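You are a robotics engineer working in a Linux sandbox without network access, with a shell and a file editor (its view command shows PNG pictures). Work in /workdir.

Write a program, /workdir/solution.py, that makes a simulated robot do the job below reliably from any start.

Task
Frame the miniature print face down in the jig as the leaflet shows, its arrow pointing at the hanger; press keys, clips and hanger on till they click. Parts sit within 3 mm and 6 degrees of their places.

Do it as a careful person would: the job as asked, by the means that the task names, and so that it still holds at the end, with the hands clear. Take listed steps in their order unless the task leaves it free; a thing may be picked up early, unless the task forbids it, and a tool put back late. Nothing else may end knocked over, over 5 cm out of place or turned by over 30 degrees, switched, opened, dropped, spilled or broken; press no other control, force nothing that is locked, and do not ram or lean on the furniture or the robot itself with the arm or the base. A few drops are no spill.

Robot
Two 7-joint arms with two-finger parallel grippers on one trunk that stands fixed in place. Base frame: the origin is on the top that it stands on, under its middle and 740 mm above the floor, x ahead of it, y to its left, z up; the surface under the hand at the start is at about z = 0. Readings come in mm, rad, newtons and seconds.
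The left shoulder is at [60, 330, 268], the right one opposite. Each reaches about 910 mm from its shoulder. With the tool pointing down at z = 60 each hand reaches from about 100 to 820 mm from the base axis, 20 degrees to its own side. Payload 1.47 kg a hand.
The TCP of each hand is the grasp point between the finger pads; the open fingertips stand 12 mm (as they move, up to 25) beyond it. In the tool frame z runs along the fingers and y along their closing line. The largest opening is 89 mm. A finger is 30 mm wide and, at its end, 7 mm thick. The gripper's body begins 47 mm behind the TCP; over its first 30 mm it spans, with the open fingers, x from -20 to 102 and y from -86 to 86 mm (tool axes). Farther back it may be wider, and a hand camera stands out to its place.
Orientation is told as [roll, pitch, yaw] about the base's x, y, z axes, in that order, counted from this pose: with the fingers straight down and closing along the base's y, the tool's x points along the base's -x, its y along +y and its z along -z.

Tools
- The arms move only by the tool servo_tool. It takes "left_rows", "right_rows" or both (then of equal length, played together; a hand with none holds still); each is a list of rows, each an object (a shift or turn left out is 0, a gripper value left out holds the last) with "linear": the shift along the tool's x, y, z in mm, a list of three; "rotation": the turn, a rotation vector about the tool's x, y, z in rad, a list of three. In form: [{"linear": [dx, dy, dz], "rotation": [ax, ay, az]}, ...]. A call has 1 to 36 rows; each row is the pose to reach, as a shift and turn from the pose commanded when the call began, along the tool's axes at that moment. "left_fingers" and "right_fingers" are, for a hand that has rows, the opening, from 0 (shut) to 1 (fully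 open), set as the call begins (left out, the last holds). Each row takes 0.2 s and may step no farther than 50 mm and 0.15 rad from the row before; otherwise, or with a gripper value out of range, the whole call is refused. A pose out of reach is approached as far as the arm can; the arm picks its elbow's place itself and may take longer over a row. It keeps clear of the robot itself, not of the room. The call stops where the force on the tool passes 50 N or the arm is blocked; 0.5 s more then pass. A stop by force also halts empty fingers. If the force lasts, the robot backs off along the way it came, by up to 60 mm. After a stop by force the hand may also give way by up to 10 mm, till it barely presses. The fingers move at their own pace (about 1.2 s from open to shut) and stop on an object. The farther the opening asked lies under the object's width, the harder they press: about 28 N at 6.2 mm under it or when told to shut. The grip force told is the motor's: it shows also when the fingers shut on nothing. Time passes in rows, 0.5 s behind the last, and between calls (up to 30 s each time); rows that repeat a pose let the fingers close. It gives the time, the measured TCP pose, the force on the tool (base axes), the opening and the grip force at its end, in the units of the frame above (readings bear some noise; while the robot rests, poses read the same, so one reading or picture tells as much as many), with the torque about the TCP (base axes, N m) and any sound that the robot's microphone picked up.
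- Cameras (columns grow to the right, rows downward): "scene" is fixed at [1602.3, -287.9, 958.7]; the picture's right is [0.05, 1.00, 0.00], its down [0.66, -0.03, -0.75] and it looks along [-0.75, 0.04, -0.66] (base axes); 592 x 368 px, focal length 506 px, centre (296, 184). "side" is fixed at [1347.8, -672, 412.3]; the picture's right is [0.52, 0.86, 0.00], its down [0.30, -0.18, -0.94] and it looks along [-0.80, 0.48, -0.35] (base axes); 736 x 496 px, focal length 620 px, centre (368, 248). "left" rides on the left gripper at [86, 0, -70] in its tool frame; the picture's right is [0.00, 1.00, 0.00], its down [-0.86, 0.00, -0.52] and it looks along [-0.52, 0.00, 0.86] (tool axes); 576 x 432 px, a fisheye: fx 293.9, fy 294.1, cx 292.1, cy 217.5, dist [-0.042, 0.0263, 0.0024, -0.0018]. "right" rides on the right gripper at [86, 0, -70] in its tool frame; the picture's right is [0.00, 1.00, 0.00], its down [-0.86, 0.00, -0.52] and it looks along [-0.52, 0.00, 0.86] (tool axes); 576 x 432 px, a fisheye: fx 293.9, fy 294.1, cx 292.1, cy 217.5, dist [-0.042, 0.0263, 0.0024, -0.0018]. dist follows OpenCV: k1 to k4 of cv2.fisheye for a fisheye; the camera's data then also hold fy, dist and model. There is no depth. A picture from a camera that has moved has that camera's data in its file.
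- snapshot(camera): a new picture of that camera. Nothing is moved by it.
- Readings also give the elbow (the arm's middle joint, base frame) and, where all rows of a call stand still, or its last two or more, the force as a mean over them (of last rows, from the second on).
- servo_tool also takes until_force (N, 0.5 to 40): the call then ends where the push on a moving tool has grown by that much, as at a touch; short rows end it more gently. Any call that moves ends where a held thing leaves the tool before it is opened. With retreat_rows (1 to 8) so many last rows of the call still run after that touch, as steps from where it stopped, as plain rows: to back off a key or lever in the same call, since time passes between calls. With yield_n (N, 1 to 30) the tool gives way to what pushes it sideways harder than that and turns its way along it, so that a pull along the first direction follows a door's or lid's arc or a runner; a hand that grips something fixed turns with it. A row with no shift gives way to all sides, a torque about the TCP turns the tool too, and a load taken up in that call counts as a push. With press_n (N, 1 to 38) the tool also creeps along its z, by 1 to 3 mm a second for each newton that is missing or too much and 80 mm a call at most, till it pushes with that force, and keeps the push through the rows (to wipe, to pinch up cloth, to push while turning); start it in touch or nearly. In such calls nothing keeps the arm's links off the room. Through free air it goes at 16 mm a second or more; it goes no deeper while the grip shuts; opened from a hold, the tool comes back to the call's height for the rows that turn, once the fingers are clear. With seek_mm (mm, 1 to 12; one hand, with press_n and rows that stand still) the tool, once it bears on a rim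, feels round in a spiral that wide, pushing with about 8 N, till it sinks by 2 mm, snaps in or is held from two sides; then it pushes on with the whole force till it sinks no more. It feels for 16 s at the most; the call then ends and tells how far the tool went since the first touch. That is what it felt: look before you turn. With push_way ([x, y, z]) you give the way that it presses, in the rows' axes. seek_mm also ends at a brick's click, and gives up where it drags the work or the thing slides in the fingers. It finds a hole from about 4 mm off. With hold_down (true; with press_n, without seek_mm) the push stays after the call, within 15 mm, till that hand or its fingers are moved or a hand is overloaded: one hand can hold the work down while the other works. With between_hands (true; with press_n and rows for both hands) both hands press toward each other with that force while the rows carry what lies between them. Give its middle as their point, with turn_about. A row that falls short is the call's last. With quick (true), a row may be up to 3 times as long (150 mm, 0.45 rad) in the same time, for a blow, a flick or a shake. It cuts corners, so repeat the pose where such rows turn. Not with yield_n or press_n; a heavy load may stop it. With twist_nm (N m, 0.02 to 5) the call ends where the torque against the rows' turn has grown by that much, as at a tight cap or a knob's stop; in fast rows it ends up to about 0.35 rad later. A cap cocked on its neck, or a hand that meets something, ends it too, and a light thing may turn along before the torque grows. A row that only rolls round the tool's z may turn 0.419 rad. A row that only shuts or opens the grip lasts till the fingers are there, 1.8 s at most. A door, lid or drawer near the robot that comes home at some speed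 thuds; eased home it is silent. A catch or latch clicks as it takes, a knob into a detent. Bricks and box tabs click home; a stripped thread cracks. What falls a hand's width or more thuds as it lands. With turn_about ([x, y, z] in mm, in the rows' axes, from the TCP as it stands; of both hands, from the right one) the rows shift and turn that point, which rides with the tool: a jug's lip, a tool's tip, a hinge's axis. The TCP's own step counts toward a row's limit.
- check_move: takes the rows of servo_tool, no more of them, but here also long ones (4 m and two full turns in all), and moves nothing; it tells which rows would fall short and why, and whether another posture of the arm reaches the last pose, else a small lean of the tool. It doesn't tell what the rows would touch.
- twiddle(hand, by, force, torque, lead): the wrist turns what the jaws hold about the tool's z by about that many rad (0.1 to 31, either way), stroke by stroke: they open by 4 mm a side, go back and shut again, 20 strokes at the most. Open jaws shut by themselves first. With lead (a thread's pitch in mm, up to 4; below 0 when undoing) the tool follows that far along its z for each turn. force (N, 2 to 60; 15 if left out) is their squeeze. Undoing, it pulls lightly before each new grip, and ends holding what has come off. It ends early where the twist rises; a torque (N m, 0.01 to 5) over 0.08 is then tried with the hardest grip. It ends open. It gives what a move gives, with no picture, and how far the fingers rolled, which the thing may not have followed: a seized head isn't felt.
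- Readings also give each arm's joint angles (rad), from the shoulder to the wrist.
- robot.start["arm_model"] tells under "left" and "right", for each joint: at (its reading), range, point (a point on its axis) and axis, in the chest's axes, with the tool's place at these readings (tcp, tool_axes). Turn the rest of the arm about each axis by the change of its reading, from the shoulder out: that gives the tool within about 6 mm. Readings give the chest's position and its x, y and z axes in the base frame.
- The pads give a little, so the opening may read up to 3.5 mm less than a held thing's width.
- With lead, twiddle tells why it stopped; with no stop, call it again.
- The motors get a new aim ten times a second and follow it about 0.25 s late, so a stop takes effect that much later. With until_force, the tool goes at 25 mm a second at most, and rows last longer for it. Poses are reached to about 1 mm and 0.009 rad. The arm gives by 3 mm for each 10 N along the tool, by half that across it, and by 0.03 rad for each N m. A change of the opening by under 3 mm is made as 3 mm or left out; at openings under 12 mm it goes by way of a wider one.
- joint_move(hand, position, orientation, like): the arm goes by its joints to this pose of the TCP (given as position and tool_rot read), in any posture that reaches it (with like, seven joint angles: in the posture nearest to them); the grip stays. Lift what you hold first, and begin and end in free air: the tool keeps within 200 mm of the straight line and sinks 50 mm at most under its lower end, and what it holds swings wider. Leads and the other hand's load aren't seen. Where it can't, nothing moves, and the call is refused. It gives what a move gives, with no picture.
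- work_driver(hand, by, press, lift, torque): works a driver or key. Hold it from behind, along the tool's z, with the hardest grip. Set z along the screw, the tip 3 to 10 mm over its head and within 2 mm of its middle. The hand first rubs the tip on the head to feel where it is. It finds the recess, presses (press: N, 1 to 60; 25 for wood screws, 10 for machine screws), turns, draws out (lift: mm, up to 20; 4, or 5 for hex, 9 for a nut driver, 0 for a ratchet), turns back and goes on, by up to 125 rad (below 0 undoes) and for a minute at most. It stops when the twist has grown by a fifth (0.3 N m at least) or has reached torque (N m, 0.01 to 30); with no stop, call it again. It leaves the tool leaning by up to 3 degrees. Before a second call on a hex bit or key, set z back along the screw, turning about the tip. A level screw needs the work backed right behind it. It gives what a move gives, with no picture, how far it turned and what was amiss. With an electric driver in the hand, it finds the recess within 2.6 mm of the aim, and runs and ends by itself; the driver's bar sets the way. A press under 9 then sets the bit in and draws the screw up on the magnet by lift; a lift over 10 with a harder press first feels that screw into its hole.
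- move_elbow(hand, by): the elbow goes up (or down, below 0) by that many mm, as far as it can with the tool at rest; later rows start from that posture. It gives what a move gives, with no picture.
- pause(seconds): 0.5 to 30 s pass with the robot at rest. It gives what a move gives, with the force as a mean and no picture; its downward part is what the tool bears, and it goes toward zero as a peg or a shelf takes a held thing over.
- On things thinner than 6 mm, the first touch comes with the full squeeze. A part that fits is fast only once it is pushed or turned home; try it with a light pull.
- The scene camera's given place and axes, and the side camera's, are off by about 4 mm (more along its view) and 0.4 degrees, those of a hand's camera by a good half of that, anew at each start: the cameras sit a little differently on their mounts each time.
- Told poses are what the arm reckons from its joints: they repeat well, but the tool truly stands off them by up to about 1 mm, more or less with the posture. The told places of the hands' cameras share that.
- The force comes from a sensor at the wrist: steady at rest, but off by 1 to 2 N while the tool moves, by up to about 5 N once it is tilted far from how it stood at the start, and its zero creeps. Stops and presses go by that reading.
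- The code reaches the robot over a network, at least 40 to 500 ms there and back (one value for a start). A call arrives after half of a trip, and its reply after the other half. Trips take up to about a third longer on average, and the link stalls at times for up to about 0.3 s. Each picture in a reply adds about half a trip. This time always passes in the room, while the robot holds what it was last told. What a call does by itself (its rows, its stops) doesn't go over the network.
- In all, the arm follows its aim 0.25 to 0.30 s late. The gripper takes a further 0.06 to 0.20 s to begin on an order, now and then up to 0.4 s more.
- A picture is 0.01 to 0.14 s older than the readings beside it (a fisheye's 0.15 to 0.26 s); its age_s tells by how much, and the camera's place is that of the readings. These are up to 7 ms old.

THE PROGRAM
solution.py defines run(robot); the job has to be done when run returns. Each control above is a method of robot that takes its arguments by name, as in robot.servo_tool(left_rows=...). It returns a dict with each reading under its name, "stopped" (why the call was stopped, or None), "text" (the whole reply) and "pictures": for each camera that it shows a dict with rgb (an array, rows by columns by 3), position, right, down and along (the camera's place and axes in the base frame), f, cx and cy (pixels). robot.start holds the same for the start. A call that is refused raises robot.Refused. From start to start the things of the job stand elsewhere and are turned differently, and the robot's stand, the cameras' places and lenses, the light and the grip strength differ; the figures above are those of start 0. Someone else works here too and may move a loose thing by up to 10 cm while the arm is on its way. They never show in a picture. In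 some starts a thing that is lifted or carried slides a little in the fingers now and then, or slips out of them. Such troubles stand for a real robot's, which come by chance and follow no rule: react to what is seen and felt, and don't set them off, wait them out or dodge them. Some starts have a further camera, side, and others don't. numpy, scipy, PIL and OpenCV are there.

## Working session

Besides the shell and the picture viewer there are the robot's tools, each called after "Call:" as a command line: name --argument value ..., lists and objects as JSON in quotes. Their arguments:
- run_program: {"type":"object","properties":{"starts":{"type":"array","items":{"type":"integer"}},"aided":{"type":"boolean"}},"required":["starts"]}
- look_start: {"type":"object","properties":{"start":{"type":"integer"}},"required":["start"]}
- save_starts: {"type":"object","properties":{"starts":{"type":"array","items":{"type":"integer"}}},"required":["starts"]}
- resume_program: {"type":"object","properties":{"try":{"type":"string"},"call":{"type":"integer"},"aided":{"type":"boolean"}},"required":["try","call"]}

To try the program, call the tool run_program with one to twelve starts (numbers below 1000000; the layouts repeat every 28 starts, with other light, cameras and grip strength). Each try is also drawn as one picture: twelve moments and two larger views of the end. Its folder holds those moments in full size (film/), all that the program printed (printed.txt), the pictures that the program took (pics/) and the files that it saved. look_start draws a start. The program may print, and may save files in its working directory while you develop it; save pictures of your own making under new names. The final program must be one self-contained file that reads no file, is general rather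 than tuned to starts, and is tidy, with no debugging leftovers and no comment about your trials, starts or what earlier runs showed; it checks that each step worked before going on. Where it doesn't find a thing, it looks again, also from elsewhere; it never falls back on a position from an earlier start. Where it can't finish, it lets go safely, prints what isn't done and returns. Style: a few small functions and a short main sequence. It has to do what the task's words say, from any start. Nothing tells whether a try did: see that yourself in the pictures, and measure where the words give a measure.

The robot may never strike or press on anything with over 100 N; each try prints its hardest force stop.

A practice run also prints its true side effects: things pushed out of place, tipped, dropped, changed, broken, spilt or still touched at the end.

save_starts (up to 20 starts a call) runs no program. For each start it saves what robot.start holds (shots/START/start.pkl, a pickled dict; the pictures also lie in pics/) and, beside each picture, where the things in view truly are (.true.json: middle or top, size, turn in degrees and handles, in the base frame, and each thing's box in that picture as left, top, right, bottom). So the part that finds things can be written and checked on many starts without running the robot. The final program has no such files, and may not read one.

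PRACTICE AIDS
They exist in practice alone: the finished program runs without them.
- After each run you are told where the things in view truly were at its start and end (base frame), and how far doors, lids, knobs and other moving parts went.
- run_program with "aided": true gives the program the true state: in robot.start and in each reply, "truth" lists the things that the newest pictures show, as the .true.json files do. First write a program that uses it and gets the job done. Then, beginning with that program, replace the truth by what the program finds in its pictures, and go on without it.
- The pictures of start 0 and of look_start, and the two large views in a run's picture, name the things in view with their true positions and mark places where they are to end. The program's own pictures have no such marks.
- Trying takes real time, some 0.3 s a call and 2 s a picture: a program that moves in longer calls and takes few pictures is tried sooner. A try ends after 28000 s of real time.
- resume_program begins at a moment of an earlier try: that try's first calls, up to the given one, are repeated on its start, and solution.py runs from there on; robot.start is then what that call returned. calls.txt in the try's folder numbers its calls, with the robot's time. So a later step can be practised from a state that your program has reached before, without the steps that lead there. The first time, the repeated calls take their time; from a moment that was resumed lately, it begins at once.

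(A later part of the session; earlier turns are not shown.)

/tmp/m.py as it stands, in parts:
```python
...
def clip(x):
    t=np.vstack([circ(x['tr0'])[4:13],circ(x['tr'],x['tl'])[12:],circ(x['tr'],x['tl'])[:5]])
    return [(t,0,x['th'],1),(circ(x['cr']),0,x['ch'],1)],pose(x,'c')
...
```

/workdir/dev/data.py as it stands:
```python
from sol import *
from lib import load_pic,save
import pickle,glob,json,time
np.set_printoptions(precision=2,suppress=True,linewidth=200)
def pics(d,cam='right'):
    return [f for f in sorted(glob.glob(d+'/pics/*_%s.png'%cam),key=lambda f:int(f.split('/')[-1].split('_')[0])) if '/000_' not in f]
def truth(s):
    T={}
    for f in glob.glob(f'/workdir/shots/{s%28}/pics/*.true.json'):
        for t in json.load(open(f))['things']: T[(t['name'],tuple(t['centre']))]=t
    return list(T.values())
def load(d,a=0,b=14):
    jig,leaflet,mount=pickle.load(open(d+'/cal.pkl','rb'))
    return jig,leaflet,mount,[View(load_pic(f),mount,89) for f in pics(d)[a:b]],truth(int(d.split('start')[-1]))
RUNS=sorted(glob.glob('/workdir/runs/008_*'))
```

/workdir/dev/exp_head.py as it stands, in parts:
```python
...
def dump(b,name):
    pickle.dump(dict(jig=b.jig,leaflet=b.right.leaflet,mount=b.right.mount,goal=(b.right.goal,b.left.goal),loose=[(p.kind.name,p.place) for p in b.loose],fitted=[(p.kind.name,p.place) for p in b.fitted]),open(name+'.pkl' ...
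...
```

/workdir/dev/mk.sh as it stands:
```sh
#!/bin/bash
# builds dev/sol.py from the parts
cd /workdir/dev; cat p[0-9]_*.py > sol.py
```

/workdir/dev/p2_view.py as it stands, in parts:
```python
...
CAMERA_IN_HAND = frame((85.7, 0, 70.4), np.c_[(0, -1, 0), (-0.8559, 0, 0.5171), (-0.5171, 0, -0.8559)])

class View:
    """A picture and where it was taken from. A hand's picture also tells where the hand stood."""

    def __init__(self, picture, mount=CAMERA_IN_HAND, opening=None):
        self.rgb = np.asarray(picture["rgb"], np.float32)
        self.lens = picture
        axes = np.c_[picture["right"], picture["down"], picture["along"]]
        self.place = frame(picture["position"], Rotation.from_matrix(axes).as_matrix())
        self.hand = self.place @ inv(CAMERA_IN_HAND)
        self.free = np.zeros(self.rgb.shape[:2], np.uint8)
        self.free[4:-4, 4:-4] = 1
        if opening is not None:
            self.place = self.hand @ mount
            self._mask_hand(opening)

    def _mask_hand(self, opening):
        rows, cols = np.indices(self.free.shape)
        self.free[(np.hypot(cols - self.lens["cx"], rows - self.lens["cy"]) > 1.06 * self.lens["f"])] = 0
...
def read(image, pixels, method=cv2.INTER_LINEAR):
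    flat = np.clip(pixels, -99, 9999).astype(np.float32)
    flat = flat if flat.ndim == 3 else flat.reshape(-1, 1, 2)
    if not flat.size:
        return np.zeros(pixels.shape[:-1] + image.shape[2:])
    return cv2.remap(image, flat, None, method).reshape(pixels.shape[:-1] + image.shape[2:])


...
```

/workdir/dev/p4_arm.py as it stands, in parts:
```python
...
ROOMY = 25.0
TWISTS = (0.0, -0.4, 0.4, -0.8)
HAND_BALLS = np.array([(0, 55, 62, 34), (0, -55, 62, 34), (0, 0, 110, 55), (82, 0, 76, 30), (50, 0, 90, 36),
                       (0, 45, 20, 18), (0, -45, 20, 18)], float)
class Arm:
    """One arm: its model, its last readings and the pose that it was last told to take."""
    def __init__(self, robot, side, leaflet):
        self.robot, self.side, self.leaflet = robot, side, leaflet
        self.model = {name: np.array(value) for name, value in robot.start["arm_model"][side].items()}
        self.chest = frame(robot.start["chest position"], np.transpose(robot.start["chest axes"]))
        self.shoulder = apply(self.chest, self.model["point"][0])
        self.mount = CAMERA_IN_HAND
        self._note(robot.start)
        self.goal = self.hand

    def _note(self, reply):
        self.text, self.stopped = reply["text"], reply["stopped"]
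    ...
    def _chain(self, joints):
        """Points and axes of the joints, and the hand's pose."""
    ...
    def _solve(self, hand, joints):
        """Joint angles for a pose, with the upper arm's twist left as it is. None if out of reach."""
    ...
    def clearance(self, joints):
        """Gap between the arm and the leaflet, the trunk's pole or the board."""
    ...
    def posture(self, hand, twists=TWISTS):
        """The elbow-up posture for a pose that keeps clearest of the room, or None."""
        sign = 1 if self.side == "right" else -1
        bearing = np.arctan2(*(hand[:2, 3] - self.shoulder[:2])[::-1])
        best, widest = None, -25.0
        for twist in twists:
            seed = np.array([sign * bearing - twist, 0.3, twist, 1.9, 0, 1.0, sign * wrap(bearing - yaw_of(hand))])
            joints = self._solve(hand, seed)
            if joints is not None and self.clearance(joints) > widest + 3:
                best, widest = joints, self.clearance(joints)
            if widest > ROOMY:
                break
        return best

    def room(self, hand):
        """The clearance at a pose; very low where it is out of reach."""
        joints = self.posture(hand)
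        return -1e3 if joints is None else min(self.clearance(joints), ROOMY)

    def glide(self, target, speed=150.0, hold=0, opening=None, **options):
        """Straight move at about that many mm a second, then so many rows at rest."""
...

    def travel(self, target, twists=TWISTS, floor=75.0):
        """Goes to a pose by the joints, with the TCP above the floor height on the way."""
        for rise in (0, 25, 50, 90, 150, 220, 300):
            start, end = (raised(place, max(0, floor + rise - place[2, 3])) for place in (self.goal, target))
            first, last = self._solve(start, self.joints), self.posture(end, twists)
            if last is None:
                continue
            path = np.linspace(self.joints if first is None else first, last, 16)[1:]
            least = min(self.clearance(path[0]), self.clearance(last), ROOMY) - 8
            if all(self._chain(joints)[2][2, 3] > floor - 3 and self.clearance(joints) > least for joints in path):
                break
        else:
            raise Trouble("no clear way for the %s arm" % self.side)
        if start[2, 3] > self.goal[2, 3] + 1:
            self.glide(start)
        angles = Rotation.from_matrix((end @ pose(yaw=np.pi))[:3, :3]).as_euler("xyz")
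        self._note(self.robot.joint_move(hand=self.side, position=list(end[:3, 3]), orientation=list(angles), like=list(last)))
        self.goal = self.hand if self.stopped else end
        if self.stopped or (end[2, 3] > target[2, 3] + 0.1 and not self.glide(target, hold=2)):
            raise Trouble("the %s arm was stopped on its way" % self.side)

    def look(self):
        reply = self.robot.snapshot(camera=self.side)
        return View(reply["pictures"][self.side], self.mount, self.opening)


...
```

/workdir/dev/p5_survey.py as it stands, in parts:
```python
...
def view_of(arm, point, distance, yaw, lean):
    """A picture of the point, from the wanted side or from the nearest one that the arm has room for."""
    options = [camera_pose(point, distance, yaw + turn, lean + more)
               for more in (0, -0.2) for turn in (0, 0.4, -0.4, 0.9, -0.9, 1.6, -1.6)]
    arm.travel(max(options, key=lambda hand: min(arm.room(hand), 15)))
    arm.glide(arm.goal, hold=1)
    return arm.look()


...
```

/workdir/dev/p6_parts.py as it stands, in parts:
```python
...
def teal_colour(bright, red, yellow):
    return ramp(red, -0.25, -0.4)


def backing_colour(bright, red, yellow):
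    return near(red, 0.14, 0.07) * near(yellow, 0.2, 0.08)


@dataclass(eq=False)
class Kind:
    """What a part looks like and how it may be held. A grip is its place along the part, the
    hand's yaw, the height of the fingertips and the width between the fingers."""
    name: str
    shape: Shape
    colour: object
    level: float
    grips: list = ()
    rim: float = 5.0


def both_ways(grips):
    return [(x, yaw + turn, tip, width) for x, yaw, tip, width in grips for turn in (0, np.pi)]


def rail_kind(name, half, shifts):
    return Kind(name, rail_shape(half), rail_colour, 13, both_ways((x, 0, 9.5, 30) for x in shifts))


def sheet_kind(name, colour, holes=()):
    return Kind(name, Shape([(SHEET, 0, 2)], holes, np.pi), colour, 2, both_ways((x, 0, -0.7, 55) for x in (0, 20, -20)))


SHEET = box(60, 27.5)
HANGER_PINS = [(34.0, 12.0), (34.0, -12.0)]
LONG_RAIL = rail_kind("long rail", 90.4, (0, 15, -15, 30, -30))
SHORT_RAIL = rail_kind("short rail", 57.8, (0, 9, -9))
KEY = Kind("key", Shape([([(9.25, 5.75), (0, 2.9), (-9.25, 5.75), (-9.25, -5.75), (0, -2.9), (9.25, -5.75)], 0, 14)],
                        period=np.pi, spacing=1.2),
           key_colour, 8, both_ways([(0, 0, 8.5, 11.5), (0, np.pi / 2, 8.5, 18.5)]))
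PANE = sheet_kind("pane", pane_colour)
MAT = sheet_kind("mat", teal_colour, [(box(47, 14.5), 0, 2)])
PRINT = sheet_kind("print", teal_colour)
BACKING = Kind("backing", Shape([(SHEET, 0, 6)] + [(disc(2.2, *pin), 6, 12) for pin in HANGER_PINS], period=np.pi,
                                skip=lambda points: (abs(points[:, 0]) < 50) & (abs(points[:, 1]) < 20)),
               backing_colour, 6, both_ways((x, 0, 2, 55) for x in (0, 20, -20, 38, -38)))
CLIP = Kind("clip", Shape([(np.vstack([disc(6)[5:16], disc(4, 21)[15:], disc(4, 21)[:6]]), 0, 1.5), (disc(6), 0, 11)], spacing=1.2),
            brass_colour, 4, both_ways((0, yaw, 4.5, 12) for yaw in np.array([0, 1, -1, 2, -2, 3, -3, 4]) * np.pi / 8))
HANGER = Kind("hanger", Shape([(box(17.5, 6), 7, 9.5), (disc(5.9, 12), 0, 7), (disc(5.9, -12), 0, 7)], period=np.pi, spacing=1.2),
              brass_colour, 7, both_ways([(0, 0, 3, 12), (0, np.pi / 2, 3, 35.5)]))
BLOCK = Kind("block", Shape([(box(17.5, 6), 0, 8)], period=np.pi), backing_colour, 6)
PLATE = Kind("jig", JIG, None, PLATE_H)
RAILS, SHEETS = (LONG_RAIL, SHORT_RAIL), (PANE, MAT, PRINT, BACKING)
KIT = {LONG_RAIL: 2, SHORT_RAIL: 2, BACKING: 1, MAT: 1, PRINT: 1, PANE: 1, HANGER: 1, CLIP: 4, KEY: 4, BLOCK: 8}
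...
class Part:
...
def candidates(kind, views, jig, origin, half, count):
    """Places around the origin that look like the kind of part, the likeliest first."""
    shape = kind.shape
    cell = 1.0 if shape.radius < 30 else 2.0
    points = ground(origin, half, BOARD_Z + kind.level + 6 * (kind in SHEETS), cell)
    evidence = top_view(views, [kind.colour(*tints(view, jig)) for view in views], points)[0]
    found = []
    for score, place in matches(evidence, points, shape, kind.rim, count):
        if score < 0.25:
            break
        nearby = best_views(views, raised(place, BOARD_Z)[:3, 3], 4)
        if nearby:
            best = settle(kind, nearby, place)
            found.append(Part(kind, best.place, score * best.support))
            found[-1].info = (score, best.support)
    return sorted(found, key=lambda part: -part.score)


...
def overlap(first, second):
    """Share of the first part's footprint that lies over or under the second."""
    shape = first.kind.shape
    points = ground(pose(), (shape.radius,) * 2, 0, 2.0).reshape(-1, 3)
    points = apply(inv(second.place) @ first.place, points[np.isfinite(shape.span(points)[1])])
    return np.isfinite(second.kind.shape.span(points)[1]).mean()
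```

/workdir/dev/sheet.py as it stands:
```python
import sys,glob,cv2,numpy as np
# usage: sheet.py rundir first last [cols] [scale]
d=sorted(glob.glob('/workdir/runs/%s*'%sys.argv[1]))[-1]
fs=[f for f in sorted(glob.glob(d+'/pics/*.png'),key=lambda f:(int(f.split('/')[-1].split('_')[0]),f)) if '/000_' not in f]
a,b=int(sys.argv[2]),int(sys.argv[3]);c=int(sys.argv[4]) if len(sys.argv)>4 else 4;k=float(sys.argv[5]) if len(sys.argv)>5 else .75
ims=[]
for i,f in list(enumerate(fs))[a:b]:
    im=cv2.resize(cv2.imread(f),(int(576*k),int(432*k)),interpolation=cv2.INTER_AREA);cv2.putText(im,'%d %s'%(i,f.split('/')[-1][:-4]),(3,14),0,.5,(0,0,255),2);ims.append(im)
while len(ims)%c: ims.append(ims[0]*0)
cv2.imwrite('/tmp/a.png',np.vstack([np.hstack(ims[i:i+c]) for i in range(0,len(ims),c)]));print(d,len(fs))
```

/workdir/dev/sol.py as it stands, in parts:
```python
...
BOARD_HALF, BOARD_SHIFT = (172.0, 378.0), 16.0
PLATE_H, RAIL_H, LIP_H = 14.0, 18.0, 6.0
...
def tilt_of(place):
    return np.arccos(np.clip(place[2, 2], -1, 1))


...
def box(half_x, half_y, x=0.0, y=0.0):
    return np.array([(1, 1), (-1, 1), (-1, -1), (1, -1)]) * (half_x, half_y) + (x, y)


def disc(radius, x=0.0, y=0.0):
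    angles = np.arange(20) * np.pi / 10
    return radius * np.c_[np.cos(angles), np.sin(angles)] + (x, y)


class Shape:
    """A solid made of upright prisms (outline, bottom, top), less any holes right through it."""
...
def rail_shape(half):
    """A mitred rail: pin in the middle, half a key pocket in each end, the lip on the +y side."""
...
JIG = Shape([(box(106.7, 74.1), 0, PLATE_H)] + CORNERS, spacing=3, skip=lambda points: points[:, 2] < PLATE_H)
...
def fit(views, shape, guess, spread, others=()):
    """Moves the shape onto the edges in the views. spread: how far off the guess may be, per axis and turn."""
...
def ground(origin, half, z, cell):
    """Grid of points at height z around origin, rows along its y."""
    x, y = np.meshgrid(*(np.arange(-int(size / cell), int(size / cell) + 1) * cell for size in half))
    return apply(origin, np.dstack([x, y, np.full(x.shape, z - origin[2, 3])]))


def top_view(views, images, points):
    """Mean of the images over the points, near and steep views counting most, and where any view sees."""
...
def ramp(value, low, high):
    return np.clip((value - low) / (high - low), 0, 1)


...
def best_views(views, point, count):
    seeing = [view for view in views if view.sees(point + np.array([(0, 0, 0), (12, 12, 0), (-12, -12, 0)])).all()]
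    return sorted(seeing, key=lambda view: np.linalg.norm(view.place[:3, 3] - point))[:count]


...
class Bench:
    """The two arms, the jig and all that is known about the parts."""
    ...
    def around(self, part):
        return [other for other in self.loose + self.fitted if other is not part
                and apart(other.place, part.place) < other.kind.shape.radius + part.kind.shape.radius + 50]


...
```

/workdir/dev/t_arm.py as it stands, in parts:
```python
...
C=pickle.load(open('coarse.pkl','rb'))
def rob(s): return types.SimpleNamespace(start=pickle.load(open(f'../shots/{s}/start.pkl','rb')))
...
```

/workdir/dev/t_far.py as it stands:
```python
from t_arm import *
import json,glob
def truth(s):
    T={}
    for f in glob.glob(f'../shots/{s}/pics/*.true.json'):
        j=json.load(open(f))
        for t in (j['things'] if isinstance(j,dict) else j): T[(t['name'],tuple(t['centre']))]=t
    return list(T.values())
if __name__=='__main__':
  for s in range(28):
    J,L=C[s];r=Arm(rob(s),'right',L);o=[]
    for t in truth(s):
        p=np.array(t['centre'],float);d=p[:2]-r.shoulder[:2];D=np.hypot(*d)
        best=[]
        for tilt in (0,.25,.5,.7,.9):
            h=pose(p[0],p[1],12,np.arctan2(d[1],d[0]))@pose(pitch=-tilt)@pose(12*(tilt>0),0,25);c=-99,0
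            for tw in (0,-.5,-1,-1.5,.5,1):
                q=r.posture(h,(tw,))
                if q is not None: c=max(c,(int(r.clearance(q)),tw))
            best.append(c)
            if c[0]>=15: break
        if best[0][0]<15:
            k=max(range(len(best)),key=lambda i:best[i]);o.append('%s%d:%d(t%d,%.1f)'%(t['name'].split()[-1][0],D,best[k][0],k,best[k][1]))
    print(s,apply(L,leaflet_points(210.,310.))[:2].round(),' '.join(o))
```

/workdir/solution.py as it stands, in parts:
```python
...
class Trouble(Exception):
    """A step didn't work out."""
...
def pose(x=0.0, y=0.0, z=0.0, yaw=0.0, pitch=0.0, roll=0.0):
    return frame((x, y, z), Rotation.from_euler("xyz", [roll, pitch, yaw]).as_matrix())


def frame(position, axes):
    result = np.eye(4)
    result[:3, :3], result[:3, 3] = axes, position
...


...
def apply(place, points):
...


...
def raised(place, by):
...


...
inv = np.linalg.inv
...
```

```bash
cd /workdir
grep -v "joints allow" runs/009_start19/printed.txt | cut -c1-200 | head -16; sed -n 58,100p runs/009_start19/calls.txt | awk '{printf "%s %s %s; ", $1,$2,$4}'; ls runs/009_start19/film; python3 dev/sheet.py 009_start19 18 26 4 .7
```

```text
[('long rail', np.float32(0.6)), ('long rail', np.float32(0.53)), ('short rail', np.float32(0.55)), ('short rail', np.float32(0.54)), ('backing', np.float32(0.53)), ('mat', np.float32(0.43)), ('print'
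long rail 0.0
  pick long rail support 0.88 [-0.09  0.1  -0.09 -0.   -0.   -0.  ]
  grip 30.0 24.0 [-0.17 -0.02 -0.05]
  line 0.78/254 0.88/213 inhand [-0.01  0.21  0.5  -0.   -0.09 -0.05] base [ 0.12 -0.48  0.19  0.04] miss [-0.26  2.16  0.32  0.14 -0.18 -0.35]
  line 0.77/254 0.87/214 inhand [-0.02  0.21  0.51 -0.   -0.07 -0.06] base [ 0.06 -0.17  0.11  0.08] miss [ 0.31  0.23  0.24  0.13 -0.15  0.11]
  line 0.77/254 0.88/211 inhand [-0.01  0.21  0.51 -0.   -0.08 -0.06] base [-0.03 -0.35  0.21  0.06] miss [-0.69 -0.01  0.93  0.13 -0.16  0.11]
  line 0.78/254 0.87/212 inhand [-0.02  0.19  0.52 -0.   -0.09 -0.06] base [ 0.13 -0.55  0.17  0.07] miss [ 0.5  -0.73  0.77  0.13 -0.17  0.1 ]
  line 0.77/255 0.90/211 inhand [ 0.01  0.22  0.54 -0.   -0.09 -0.09] base [ 0.1  -0.29  0.14  0.08] miss [ 0.26  0.29  0.52  0.13 -0.17  0.06]
  down [ 1.36 -0.94  0.32] [-0.6  0.4  2.3]
  result 0.89303046 [-0.37 -0.11  0.01 -0.    0.   -0.23]
long rail 12.613998468600514
  pick long rail support 0.96 [ 0.32  0.24  0.15 -0.   -0.   -0.  ]
  grip 30.0 22.0 [ 0.56 -0.18 -0.  ]
  line 0.93/162 0.90/182 inhand [-0.03  0.39  0.83 -0.12  0.05 -0.25] base [-0.67  0.15  0.15 -0.06] miss [-2.08  0.11  6.23  0.1   0.41 -0.41]
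  line 0.93/162 0.92/182 inhand [-0.02  0.39  0.87 -0.1   0.02 -0.26] base [-0.83  0.27  0.29 -0.08] miss [-1.76  0.5   6.24  0.16  0.84  0.26]
58 114.5 servo_tool; 59 115.0 snapshot; 60 116.9 servo_tool; 61 117.3 snapshot; 62 119.2 servo_tool; 63 119.7 snapshot; 64 121.6 servo_tool; 65 123.8 servo_tool; 66 125.9 servo_tool; 67 127.6 servo_tool; 68 130.7 servo_tool; 69 131.2 snapshot; 70 134.2 servo_tool; 71 137.2 joint_move; 72 139.0 servo_tool; 73 141.5 servo_tool; 74 142.0 snapshot; 75 144.3 servo_tool; 76 146.7 servo_tool; 77 147.2 snapshot; 78 149.9 servo_tool; 79 151.5 servo_tool; 80 152.7 servo_tool; 81 156.7 joint_move; 82 158.3 servo_tool; 83 159.9 servo_tool; 84 160.3 snapshot; 85 162.3 servo_tool; 86 162.8 snapshot; 87 164.7 servo_tool; 88 165.1 snapshot; 89 167.0 servo_tool; 90 167.5 snapshot; 91 169.4 servo_tool; 92 169.9 snapshot; 93 171.8 servo_tool; 94 173.3 servo_tool; 95 175.1 servo_tool; 96 176.7 servo_tool; 97 179.7 servo_tool; 98 180.2 snapshot; 99 185.7 joint_move; 100 187.9 servo_tool; 00_0s.png
01_18s.png
02_38s.png
03_55s.png
04_72s.png
05_104s.png
06_117s.png
07_139s.png
08_165s.png
09_196s.png
10_230s.png
11_269s.png
/workdir/runs/009_start19 46
```

View /tmp/a.png

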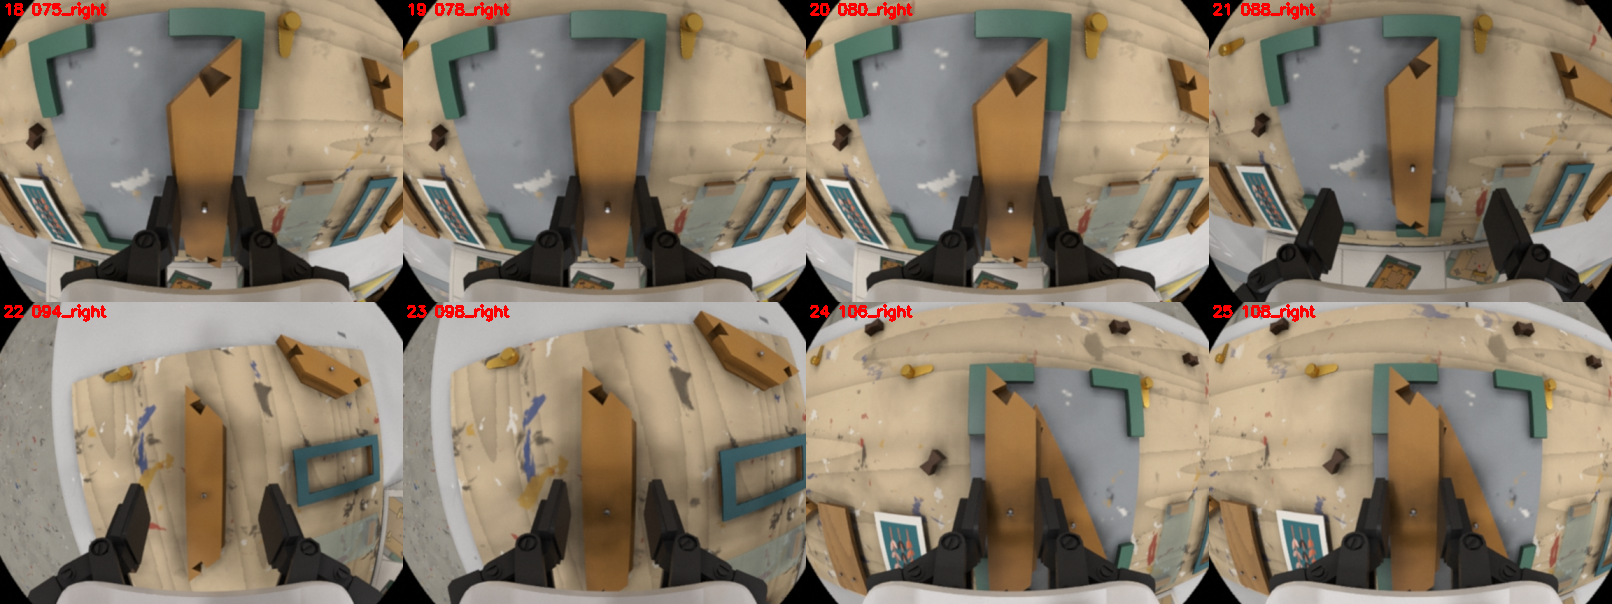

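```bash
cd /workdir/dev; cp -r /workdir/dev /tmp/dev_bak1; python3 - <<'E'
s=open('p2_view.py').read()
s=s.replace('''class View:
    """A picture and where it was taken from. A hand's picture also tells where the hand stood."""

    def __init__(self, picture, mount=CAMERA_IN_HAND, opening=None):
        self.rgb = np.asarray(picture["rgb"], np.float32)
        self.lens = picture
        axes = np.c_[picture["right"], picture["down"], picture["along"]]
        self.place = frame(picture["position"], Rotation.from_matrix(axes).as_matrix())
        self.hand = self.place @ inv(CAMERA_IN_HAND)
''','''def camera_place(picture):
    axes = np.c_[picture["right"], picture["down"], picture["along"]]
    return frame(picture["position"], Rotation.from_matrix(axes).as_matrix())


class View:
    """A picture and where it was taken from. A hand's picture also tells where the hand stood."""

    def __init__(self, picture, mount=CAMERA_IN_HAND, opening=None, told_mount=CAMERA_IN_HAND):
        self.rgb = np.asarray(picture["rgb"], np.float32)
        self.lens = picture
        self.place = camera_place(picture)
        self.hand = self.place @ inv(told_mount)
''')
open('p2_view.py','w').write(s)

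s=open('p4_arm.py').read()
s=s.replace("TWISTS = (0.0, -0.4, 0.4, -0.8)\n","SAFE_Z = 66.0\nTWISTS = (0.0, -0.5, 0.5, -1.0, -1.5, -1.9)\nFINGERTIPS = np.array(list(product((-15, 15), (-40, 40), (-25,))), float)\n")
s=s.replace('''        self.mount = CAMERA_IN_HAND
        self._note(robot.start)
        self.goal = self.hand
''','''        self._note(robot.start)
        self.goal, self.load = self.hand, FINGERTIPS
        self.mount = self.told_mount = inv(self.hand) @ camera_place(robot.start["pictures"][side])
''')
s=s.replace("best, widest = None, -25.0","best, widest = None, -6.0").replace("> widest + 3:","> widest + 1:")
a=s.index('    def travel(');b=s.index('    def look(')
s=s[:a]+'''    def correct(self, target):
        """Goes to a nearby pose by a detour, as the motors ignore steps of under a millimetre."""
        self.glide(pose(3, 3, 5) @ target @ pose(yaw=0.02))
        self.glide(target, hold=2)

    def _lowest(self, hand):
        return apply(hand, self.load)[:, 2].min()

    def travel(self, target, twists=TWISTS, floor=SAFE_Z):
        """Goes to a pose by the joints, with the fingers and their load above the floor height on the way."""
        for rise in (0, 20, 45, 80, 130, 200, 300):
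            start, end = (raised(place, max(0, floor + rise - self._lowest(place))) for place in (self.goal, target))
            first, last = self._solve(start, self.joints), self.posture(end, twists)
            if last is None:
                continue
            path = np.linspace(self.joints if first is None else first, last, 16)[1:]
            least = min(self.clearance(path[0]), self.clearance(last), ROOMY) - 4
            if all(self._lowest(self._chain(joints)[2]) > floor - 6 and self.clearance(joints) > least for joints in path):
                break
        else:
            raise Trouble("no clear way for the %s arm" % self.side)
        if start[2, 3] > self.goal[2, 3] + 1:
            self.glide(start)
        angles = Rotation.from_matrix((end @ pose(yaw=np.pi))[:3, :3]).as_euler("xyz")
        self._note(self.robot.joint_move(hand=self.side, position=list(end[:3, 3]), orientation=list(angles), like=list(last)))
        self.goal = self.hand if self.stopped else end
        if self.stopped or not self.glide(target, hold=2):
            raise Trouble("the %s arm was stopped on its way" % self.side)

'''+s[b:]
s=s.replace('self.mount, self.opening)','self.mount, self.opening, self.told_mount)')
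open('p4_arm.py','w').write(s)
s=open('p5_survey.py').read()
s=s.replace("    arm.glide(arm.goal, hold=1)\n","")
open('p5_survey.py','w').write(s)
E
./mk.sh; cat > /tmp/t.py <<'E'
import sys;sys.path.insert(0,'/workdir/dev')
from t_far import *
for s in (2,5,11,13,17,19,27):
    J,L=C[s];r=Arm(rob(s),'right',L);o=[]
    for y in (-244,-149):
      for dx in (0,-20,-35):
        o.append([int(r.room(J@pose(-78+dx,y,30,a))) for a in (0,np.pi)])
    o.append([int(min(r.room(J@pose(x,y,50,a*np.pi/4)) for a in (0,1,2,3,-1,-2,-3))) for x,y in((75,-43),(-75,-43),(-75,43))])
    print(s,o)
E
python3 /tmp/t.py; ls ../runs/007_start24/pics/*.png | tr '\n' ' ' | sed 's/..\/runs\/007_start24\/pics\///g'; sed -n '/^def run/,$p' ../runs/007_start24/solution.py
```

```text
2 [[14, 14], [14, 14], [14, 14], [25, 25], [25, 25], [25, 25], [25, 25, 25]]
5 [[10, 10], [13, 13], [15, 15], [19, 19], [22, 22], [24, 21], [25, 25, 25]]
11 [[22, 22], [23, 23], [20, 20], [25, 25], [25, 25], [25, 16], [25, 25, 25]]
13 [[21, 21], [21, 21], [21, 21], [25, 25], [25, 25], [25, 25], [25, 25, 25]]
17 [[19, 19], [18, 18], [18, 14], [25, 25], [25, 21], [25, 8], [25, 25, 25]]
19 [[15, 15], [17, 17], [15, 15], [24, 24], [25, 15], [25, 2], [25, 25, 25]]
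27 [[22, 22], [22, 22], [23, 17], [25, 25], [25, 17], [25, 4], [25, 25, 25]]
000_left.png 000_right.png 000_scene.png 000_side.png 009_left.png 013_left.png 015_left.png 020_left.png 024_right.png 025_side.png 026_scene.png 028_right.png 030_right.png 033_right.png 036_right.png 042_right.png 047_right.png def run(robot):
    b=Bot(robot);L,Rr='left','right'
    b.jm(Rr,[600,-250,300],rpy(0,0,3.0))
    b.go(Rr,[650,-300,50],fingers=20);b.go(Rr,[650,-300,25],step=2,until_force=2,tag='board');b.go(Rr,[650,-300,250],fingers=70)
    R=rpy(0,0,np.radians(225));c=np.array([368,-212,0])+V*20
    b.jm(L,[400,-100,230],rpy(0,0,2.5))
    b.go(L,c+Z*90,R,fingers=68,hold=2);b.snap(L)
    b.go(L,c+Z*(14.5+tip(55)),step=10,hold=1)
    b.by(L,0,fingers=53,hold=4,tag='grip');b.snap(L)
    b.by(L,Z*30,step=10,hold=2);b.snap(L)
    b.by(L,Z*150)
    H=np.array([450,-60,200.])
    RL=axes([0,-1,0],[0,0,1]);RR=axes([0,1,0],[0,0,1])
    b.jm(L,H+[0,19,0],RL);b.snap(L)
    b.jm(Rr,H+[0,-100,-40],RR);b.by(Rr,0,hold=2);b.snap(Rr);b.snap('side');b.snap('scene')
    b.go(Rr,H+[0,-50,-40],hold=2);b.snap(Rr)
    b.go(Rr,H+[0,-19,-40],step=8,hold=2);b.snap(Rr)
    b.by(Rr,0,fingers=53,hold=4,tag='grip');b.snap(Rr)
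    b.by(L,0,fingers=68,hold=4,tag='open');b.by(L,[0,80,0],step=20,hold=1);b.snap(Rr)
    b.jm(L,[350,350,350],rpy(0,0,1.5))
    b.jm(Rr,[450,-200,200],R)
    b.go(Rr,c+Z*70,hold=2);b.snap(Rr)
    b.go(Rr,c+Z*(15+tip(55)),step=10,hold=1)
    b.by(Rr,0,fingers=68,hold=4,tag='open');b.by(Rr,Z*80,hold=2);b.snap(Rr)
```

```bash
cd /workdir; python3 -c "
import cv2,numpy as np
ims=[cv2.imread('runs/007_start24/pics/%s.png'%f) for f in ('009_left','024_right','028_right','033_right','036_right','042_right')]
cv2.imwrite('/tmp/a.png',np.vstack([np.hstack(ims[:3]),np.hstack(ims[3:])]))"
```

```text
(no output)
```

View /tmp/a.png

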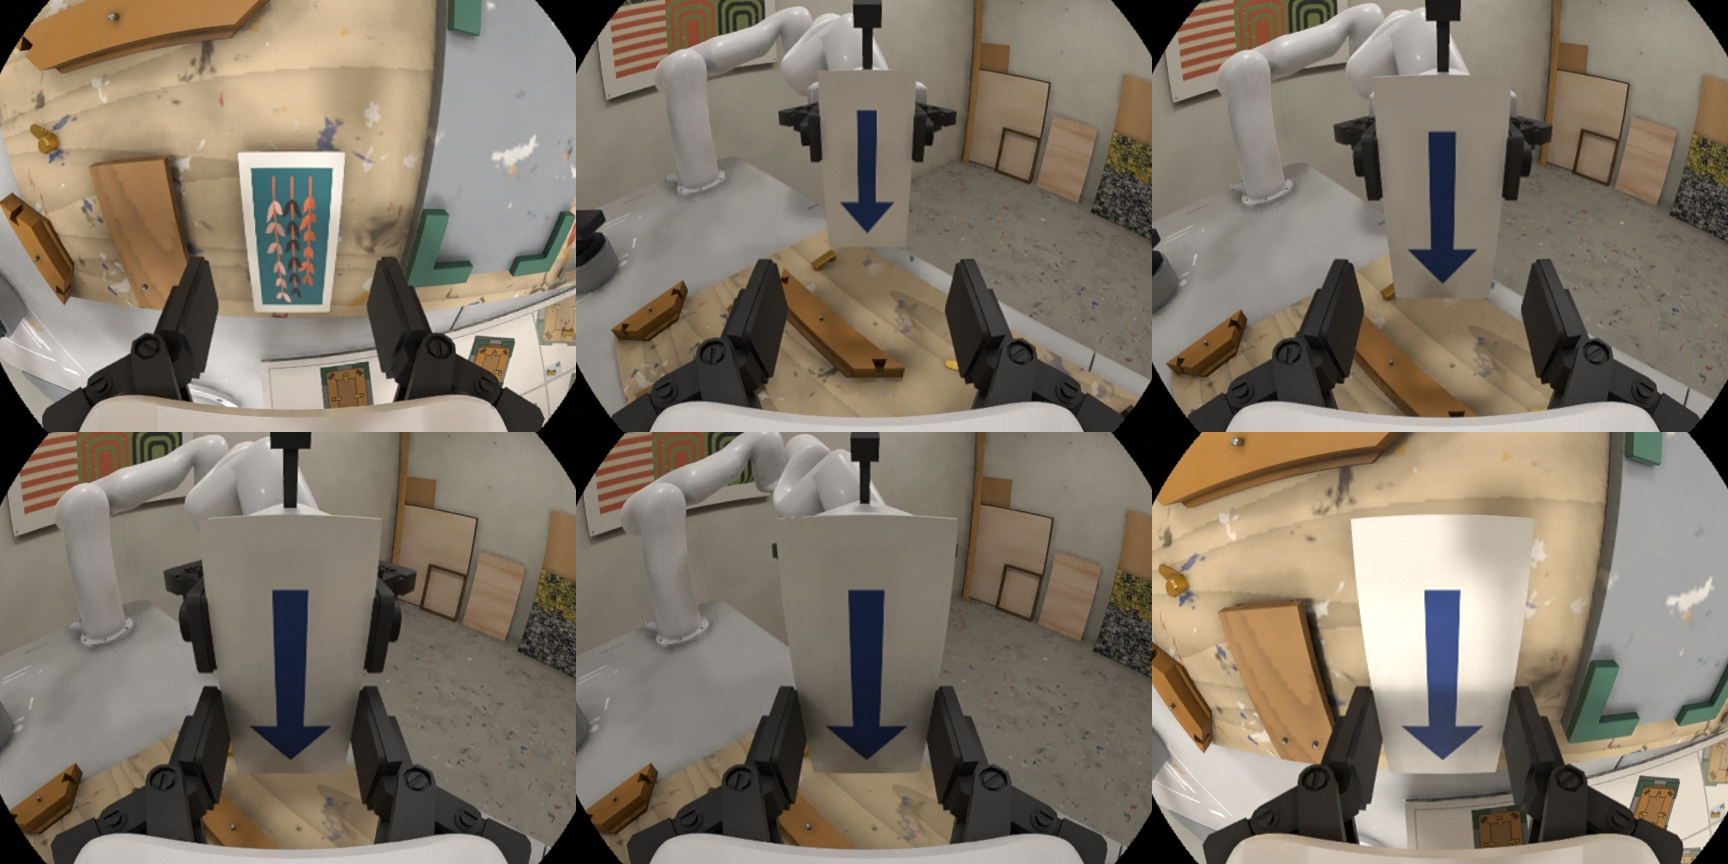

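```bash
cd /workdir/dev; python3 - <<'E'
s=open('p6_parts.py').read()
a=s.index('@dataclass(eq=False)\nclass Kind:');b=s.index('BLOCK = Kind(')
s=s[:a]+'''@dataclass(eq=False)
class Kind:
    """What a part looks like and how it may be held: by a grip to fit it, by a tow to draw it nearer.
    Each is a place along the part, the hand's yaw, the fingertips' height and the width between them."""
    name: str
    shape: Shape
    colour: object
    grips: list = ()
    tows: list = ()


def both_ways(grips):
    return [(x, yaw + turn, tip, width) for x, yaw, tip, width in grips for turn in (0, np.pi)]


def all_round(tip, width):
    return [(0, yaw, tip, width) for yaw in np.arange(-8, 8) * np.pi / 8]


def rail_kind(name, half, shifts):
    return Kind(name, rail_shape(half), rail_colour, both_ways((x, 0, 9.5, 30) for x in shifts),
                both_ways((x, 0, 7, 30) for x in shifts[:3]) + all_round(RAIL_H + 2, 4.4))


def sheet_kind(name, shape, colour, tip):
    return Kind(name, shape, colour, [(x * side, np.pi * (side < 0), tip, 55) for x in (-20, 0, -38, 20, 38) for side in (1, -1)],
                both_ways([(0, 0, tip, 55)]))


SHEET = box(60, 27.5)
HANGER_PINS = [(34.0, 12.0), (34.0, -12.0)]
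LONG_RAIL = rail_kind("long rail", 90.4, (0, 15, -15, 30, -30))
SHORT_RAIL = rail_kind("short rail", 57.8, (0, 9, -9))
KEY = Kind("key", Shape([([(9.25, 5.75), (0, 2.9), (-9.25, 5.75), (-9.25, -5.75), (0, -2.9), (9.25, -5.75)], 0, 14)],
                        period=np.pi, spacing=1.2), key_colour,
           *(both_ways([(0, 0, tip, 11.5), (0, np.pi / 2, tip, 18.5)]) for tip in (7.5, 4)))
PANE = sheet_kind("pane", Shape([(SHEET, 0, 2)], period=np.pi), pane_colour, -0.7)
MAT = sheet_kind("mat", Shape([(SHEET, 0, 2)], [(box(47, 14.5), 0, 2)], np.pi), teal_colour, -0.7)
PRINT = sheet_kind("print", PANE.shape, print_colour, -0.7)
BACKING = sheet_kind("backing", Shape([(SHEET, 0, 6)] + [(disc(2.2, *pin), 6, 12) for pin in HANGER_PINS], period=np.pi,
                                      skip=lambda points: (abs(points[:, 0]) < 50) & (abs(points[:, 1]) < 20)),
                     backing_colour, 2.5)
CLIP = Kind("clip", Shape([(np.vstack([disc(6)[5:16], disc(4, 21)[15:], disc(4, 21)[:6]]), 0, 1.5), (disc(6), 0, 11)], spacing=1.2),
            brass_colour, all_round(4.5, 12), all_round(4, 12))
HANGER = Kind("hanger", Shape([(box(17.5, 6), 7, 9.5), (disc(5.9, 12), 0, 7), (disc(5.9, -12), 0, 7)], period=np.pi, spacing=1.2),
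              brass_colour, both_ways([(0, 0, 3, 12)]), both_ways([(0, 0, 3, 12), (0, np.pi / 2, 3, 35.5)]))
'''+s[b:]
s=s.replace('backing_colour, 6)\nPLATE = Kind("jig", JIG, None, PLATE_H)','backing_colour)\nPLATE = Kind("jig", JIG, None)')
s=s.replace('''def backing_colour(''','''def print_colour(bright, red, yellow):
    white = ramp(bright, 0.0, 0.15) * ramp(red + yellow, -0.15, -0.3)
    return np.max([teal_colour(bright, red, yellow), white, ramp(red, 0.2, 0.35)], 0)


def backing_colour(''')
s=s.replace("BOARD_Z + kind.level + 6 * (kind in SHEETS), cell)","BOARD_Z + (8 if kind in SHEETS else 0.55 * shape.height), cell)")
s=s.replace("shape, kind.rim, count)","shape, 5, count)")
open('p6_parts.py','w').write(s)
E
./mk.sh; cat > t_survey.py <<'E'
from data import *
import sys
def listing(views,jig):
    b=Bench.__new__(Bench);b.jig=jig;b.fitted=[Part(PLATE,jig)];b.loose=[]
    for kind,count in KIT.items():
        found=candidates(kind,views,jig,jig@pose(BOARD_SHIFT),np.add(BOARD_HALF,50),count+5);rej=[]
        for part in found:
            if count and part.score>0.3 and all(overlap(part,o)<0.3 for o in b.around(part)): b.loose.append(part);count-=1
            elif all(overlap(part,o)<0.3 for o in b.around(part)): rej.append(part)
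        print('  %s'%kind.name[:7],' '.join('%.2f*%.2f'%p.info for p in b.loose if p.kind is kind),'|',' '.join('%.2f*%.2f'%p.info for p in rej[:1]),end=';')
    print();return b
if __name__=='__main__':
  for d in RUNS:
    jig,leaflet,mount,views,T=load(d,4,14);t=time.time();print(d[-7:],end='');b=listing(views,jig)
    pickle.dump([(p.kind.name,p.place) for p in b.loose],open(d+'/loose.pkl','wb'))
    for p in b.loose:
        if p.kind in SHEETS: print('     ',p.kind.name,(inv(jig)@p.place)[:3,3],round(np.degrees(tilt_of(p.place)),1),end='')
    print(round(time.time()-t))
E
python3 t_survey.py
```

```text
start13  long ra 0.69*0.90 0.67*0.88 | 0.49*0.55;  short r 0.58*0.95 0.57*0.87 | ;  backing 0.71*0.84 | ;  mat 0.73*0.67 | 0.27*0.33;  print  | 0.59*0.45;  pane 0.66*0.72 | 0.29*0.35;  hanger 0.81*0.91 | 0.63*0.52;  clip 0.76*0.87 0.69*0.90 0.68*0.90 0.68*0.77 | ;  key 0.67*0.95 0.64*0.94 0.62*0.96 0.56*0.93 | ;  block 0.81*0.84 0.72*0.92 | ;
      backing [-71.41 125.4    8.74] 14.5      mat [ -79.47 -245.16    8.94] 0.0      pane [ -79.45 -150.02    8.23] 0.010
start19  long ra 0.71*0.88 0.63*0.88 | 0.49*0.40;  short r 0.59*0.90 0.66*0.79 | ;  backing 0.64*0.81 | ;  mat 0.74*0.61 | ;  print 0.71*0.46 | 0.56*0.42;  pane 0.68*0.66 | 0.34*0.37;  hanger 0.78*0.86 | 0.54*0.53;  clip 0.70*0.89 0.70*0.88 0.69*0.87 0.61*0.84 | ;  key 0.62*0.94 0.63*0.91 0.60*0.90 0.57*0.93 | ;  block  | 0.29*0.58;
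      backing [-80.35 244.64   9.61] 0.7      mat [ -79.54 -244.88    8.22] 0.0      print [161.7  403.61   5.2 ] 0.0      pane [ -79.48 -149.71    7.97] 0.010
_start2  long ra 0.69*0.94 0.62*0.86 | 0.58*0.64;  short r 0.58*0.97 0.60*0.81 | ;  backing 0.65*0.90 | ;  mat 0.73*0.68 | 0.27*0.33;  print 0.55*0.97 | 0.72*0.47;  pane 0.66*0.72 | 0.35*0.50;  hanger 0.83*0.85 | 0.56*0.49;  clip 0.70*0.87 0.69*0.83 0.67*0.84 0.61*0.74 | ;  key 0.63*0.92 0.56*0.93 0.54*0.95 0.55*0.83 | ;  block  | 0.36*0.22;
      backing [-80.84 245.18   9.06] 0.4      mat [ -79.11 -245.07    8.81] 0.0      print [-80.36 150.21   8.34] 0.0      pane [ -79.21 -150.07    8.08] 0.010
start23  long ra 0.61*0.94 0.61*0.87 | 0.48*0.48;  short r 0.56*0.96 | 0.49*0.31;  backing 0.67*0.92 | ;  mat 0.73*0.70 | ;  print  | 0.62*0.46;  pane 0.66*0.89 | 0.34*0.43;  hanger  | 0.56*0.51;  clip 0.71*0.92 0.67*0.94 0.70*0.89 0.39*0.88 | ;  key 0.64*0.94 0.59*0.97 0.56*0.97 0.58*0.92 | ;  block 0.79*0.89 0.68*0.92 | ;
      backing [100.32 303.26   6.78] 5.2      mat [ -80.45 -245.12    9.21] 0.0      pane [ -80.3  -150.13    8.46] 0.010
start24  long ra 0.68*0.92 0.63*0.96 | 0.47*0.44;  short r 0.56*0.96 | 0.50*0.29;  backing 0.65*0.90 | ;  mat 0.73*0.68 | ;  print  | 0.69*0.39;  pane 0.66*0.77 | ;  hanger 0.79*0.75 | 0.54*0.41;  clip 0.67*0.91 0.69*0.84 0.59*0.87 0.63*0.79 | ;  key 0.63*0.94 0.64*0.90 0.58*0.96 0.56*0.96 | ;  block  | 0.36*0.19;
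      backing [-79.23 244.69   8.97] 0.3      mat [ -79.98 -245.16    8.72] 0.0      pane [ -79.82 -150.02    7.93] 0.010
start27  long ra 0.64*0.93 0.61*0.84 | 0.45*0.56;  short r 0.59*0.93 0.48*0.81 | ;  backing 0.66*0.86 | ;  mat 0.72*0.63 | ;  print 0.51*0.97 | 0.69*0.39;  pane 0.67*0.66 | 0.32*0.56;  hanger 0.82*0.83 | 0.58*0.54;  clip 0.74*0.89 0.66*0.88 0.67*0.79 0.53*0.88 | ;  key 0.63*0.91 0.60*0.92 0.56*0.95 0.52*0.80 | ;  block  | ;
      backing [-81.53 244.58   8.78] 1.2      mat [ -78.91 -245.14    8.21] 0.0      print [-81.04 149.79   8.71] 0.0      pane [ -79.07 -149.84    8.08] 0.010
_start5  long ra 0.70*0.94 0.64*0.96 | 0.46*0.51;  short r 0.62*0.96 0.57*0.90 | ;  backing 0.74*0.89 | ;  mat 0.77*0.64 | ;  print 0.71*0.43 | 0.62*0.46;  pane 0.64*0.76 | 0.32*0.22;  hanger 0.78*0.88 | 0.54*0.55;  clip 0.68*0.90 0.68*0.89 0.68*0.79 | ;  key 0.64*0.98 0.59*0.98 0.53*0.95 0.49*0.90 | ;  block 0.71*0.93 | 0.34*0.30;
      backing [-83.04 216.84   8.34] 17.0      mat [ -79.19 -245.56    8.75] 0.0      print [161.37 404.07   5.33] 0.0      pane [ -79.22 -150.52    7.62] 0.010
_start8  long ra 0.70*0.95 0.68*0.89 | 0.48*0.58;  short r 0.58*0.97 0.61*0.91 | ;  backing 0.72*0.96 | ;  mat 0.73*0.67 | 0.28*0.30;  print 0.52*0.94 | 0.57*0.43;  pane 0.66*0.74 | ;  hanger 0.63*0.56 | 0.57*0.48;  clip 0.77*0.89 0.68*0.85 0.69*0.83 | ;  key 0.62*0.95 0.60*0.92 0.56*0.96 0.48*0.90 | ;  block 0.80*0.86 0.67*0.93 | 0.44*0.39;
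      backing [163.42 362.06   7.07] 18.4      mat [ -79.92 -245.42    8.64] 0.0      print [-79.85 149.87   9.15] 0.0      pane [ -79.74 -150.11    8.38] 0.09
```

```bash
cd /workdir/dev; cat > /tmp/t.py <<'E'
import sys;sys.path.insert(0,'/workdir/dev')
from data import *
ims=[]
for d in RUNS[4:6]:
    jig,leaflet,mount,views,T=load(d,4,14)
    L=dict(pickle.load(open(d+'/loose.pkl','rb')))
    row=[]
    for n,half,z,cell in(('mat',(70,35),19,.2),('hanger',(28,14),18,.08)):
        p=L[n];vs=best_views(views,p[:3,3],1)
        im=top_view(vs,[v.rgb for v in vs],ground(p,half,z,cell))[0][:351,:701].clip(0,255).astype(np.uint8).copy()
        for k in range(-70,71,10 if n=='mat' else 5):
            cv2.circle(im,(int(350+k/cell),175),2,(255,0,0),-1);cv2.circle(im,(350,int(175+k/cell)),2,(255,0,0),-1)
        row.append(im)
    ims.append(np.hstack(row))
    vs=best_views(views,L['mat'][:3,3],4)
    for hx,hy in [(x,14.5) for x in (46,47,48,49,50)]+[(48,y) for y in (14,15,16,17)]:
        print(hx,hy,'%.2f'%fit(vs,Shape([(SHEET,0,2)],[(box(hx,hy),0,2)]),L['mat'],(1,1,1,0,0,.01)).support,end=' | ')
    print()
cv2.imwrite('/tmp/a.png',np.vstack(ims)[...,::-1])
E
python3 /tmp/t.py
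```

```text
Traceback (most recent call last):
  File "/tmp/t.py", line 10, in <module>
    im=top_view(vs,[v.rgb for v in vs],ground(p,half,z,cell))[0][:351,:701].clip(0,255).astype(np.uint8).copy()
       ~~~~~~~~^^^^^^^^^^^^^^^^^^^^^^^^^^^^^^^^^^^^^^^^^^^^^^
  File "/workdir/dev/sol.py", line 341, in top_view
    total, weights = total + weight * read(image, view.project(points)), weights + weight
                             ~~~~~~~^~~~~~~~~~~~~~~~~~~~~~~~~~~~~~~~~~~
ValueError: operands could not be broadcast together with shapes (351,701) (351,701,3) 
```

View /tmp/a.png

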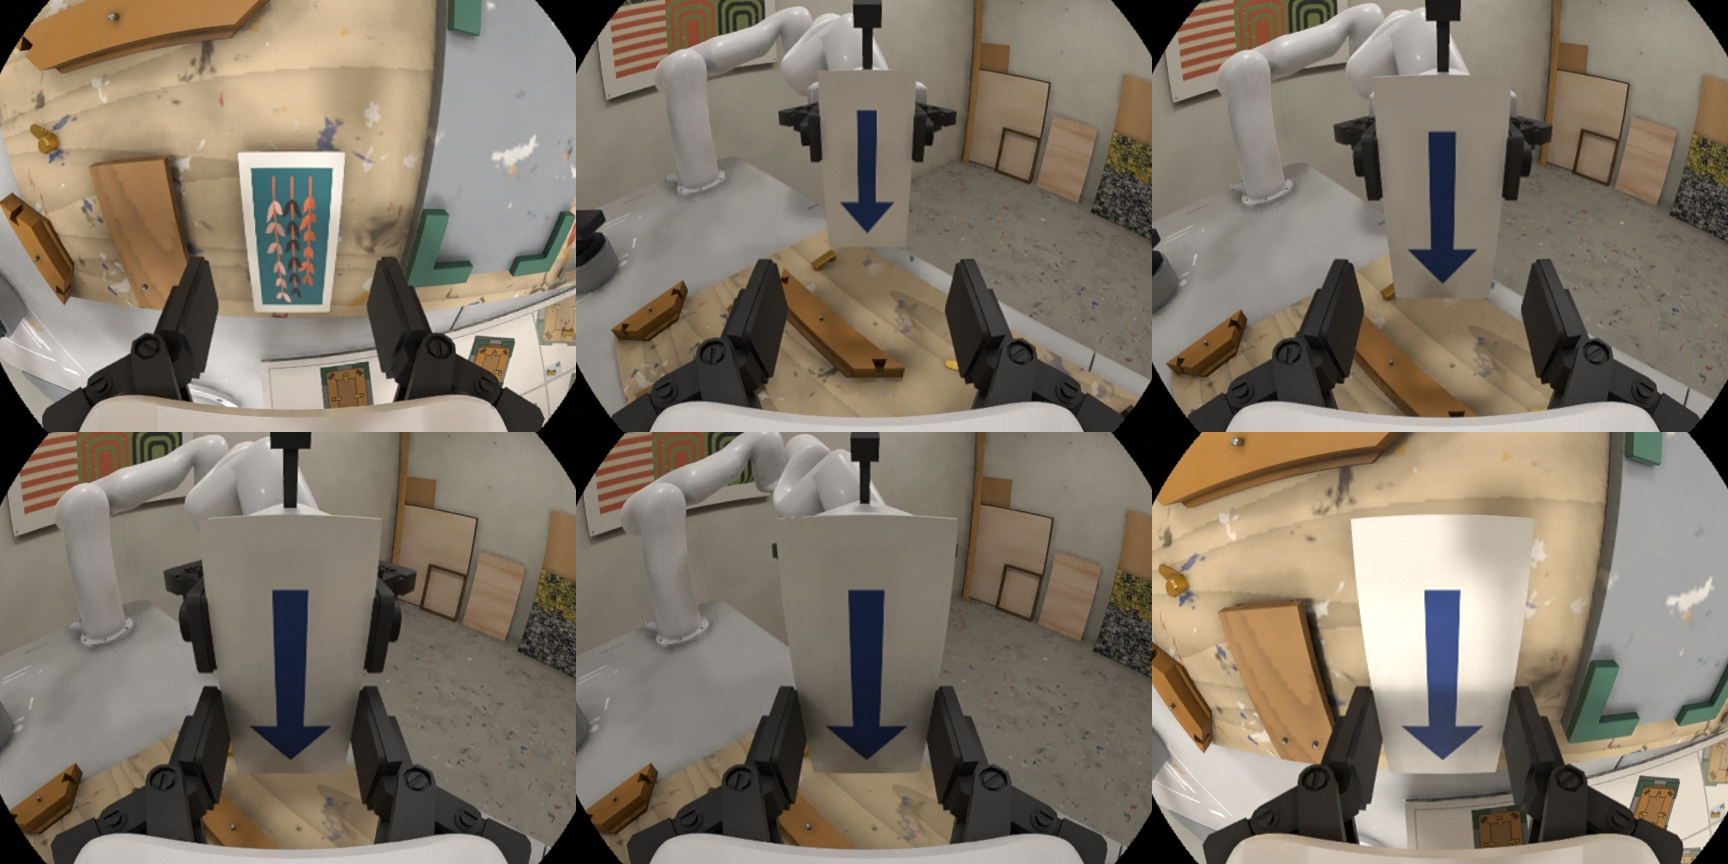

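```bash
cd /workdir/dev; sed -i 's/im=top_view(vs,\[v.rgb for v in vs\],ground(p,half,z,cell))\[0\]/im=read(vs[0].rgb,vs[0].project(ground(p,half,z,cell)),cv2.INTER_CUBIC)/' /tmp/t.py; python3 /tmp/t.py
```

```text
46 14.5 0.65 | 47 14.5 0.68 | 48 14.5 0.64 | 49 14.5 0.59 | 50 14.5 0.57 | 48 14 0.62 | 48 15 0.68 | 48 16 0.81 | 48 17 0.90 | 
46 14.5 0.62 | 47 14.5 0.63 | 48 14.5 0.61 | 49 14.5 0.56 | 50 14.5 0.54 | 48 14 0.60 | 48 15 0.65 | 48 16 0.76 | 48 17 0.85 | 
```

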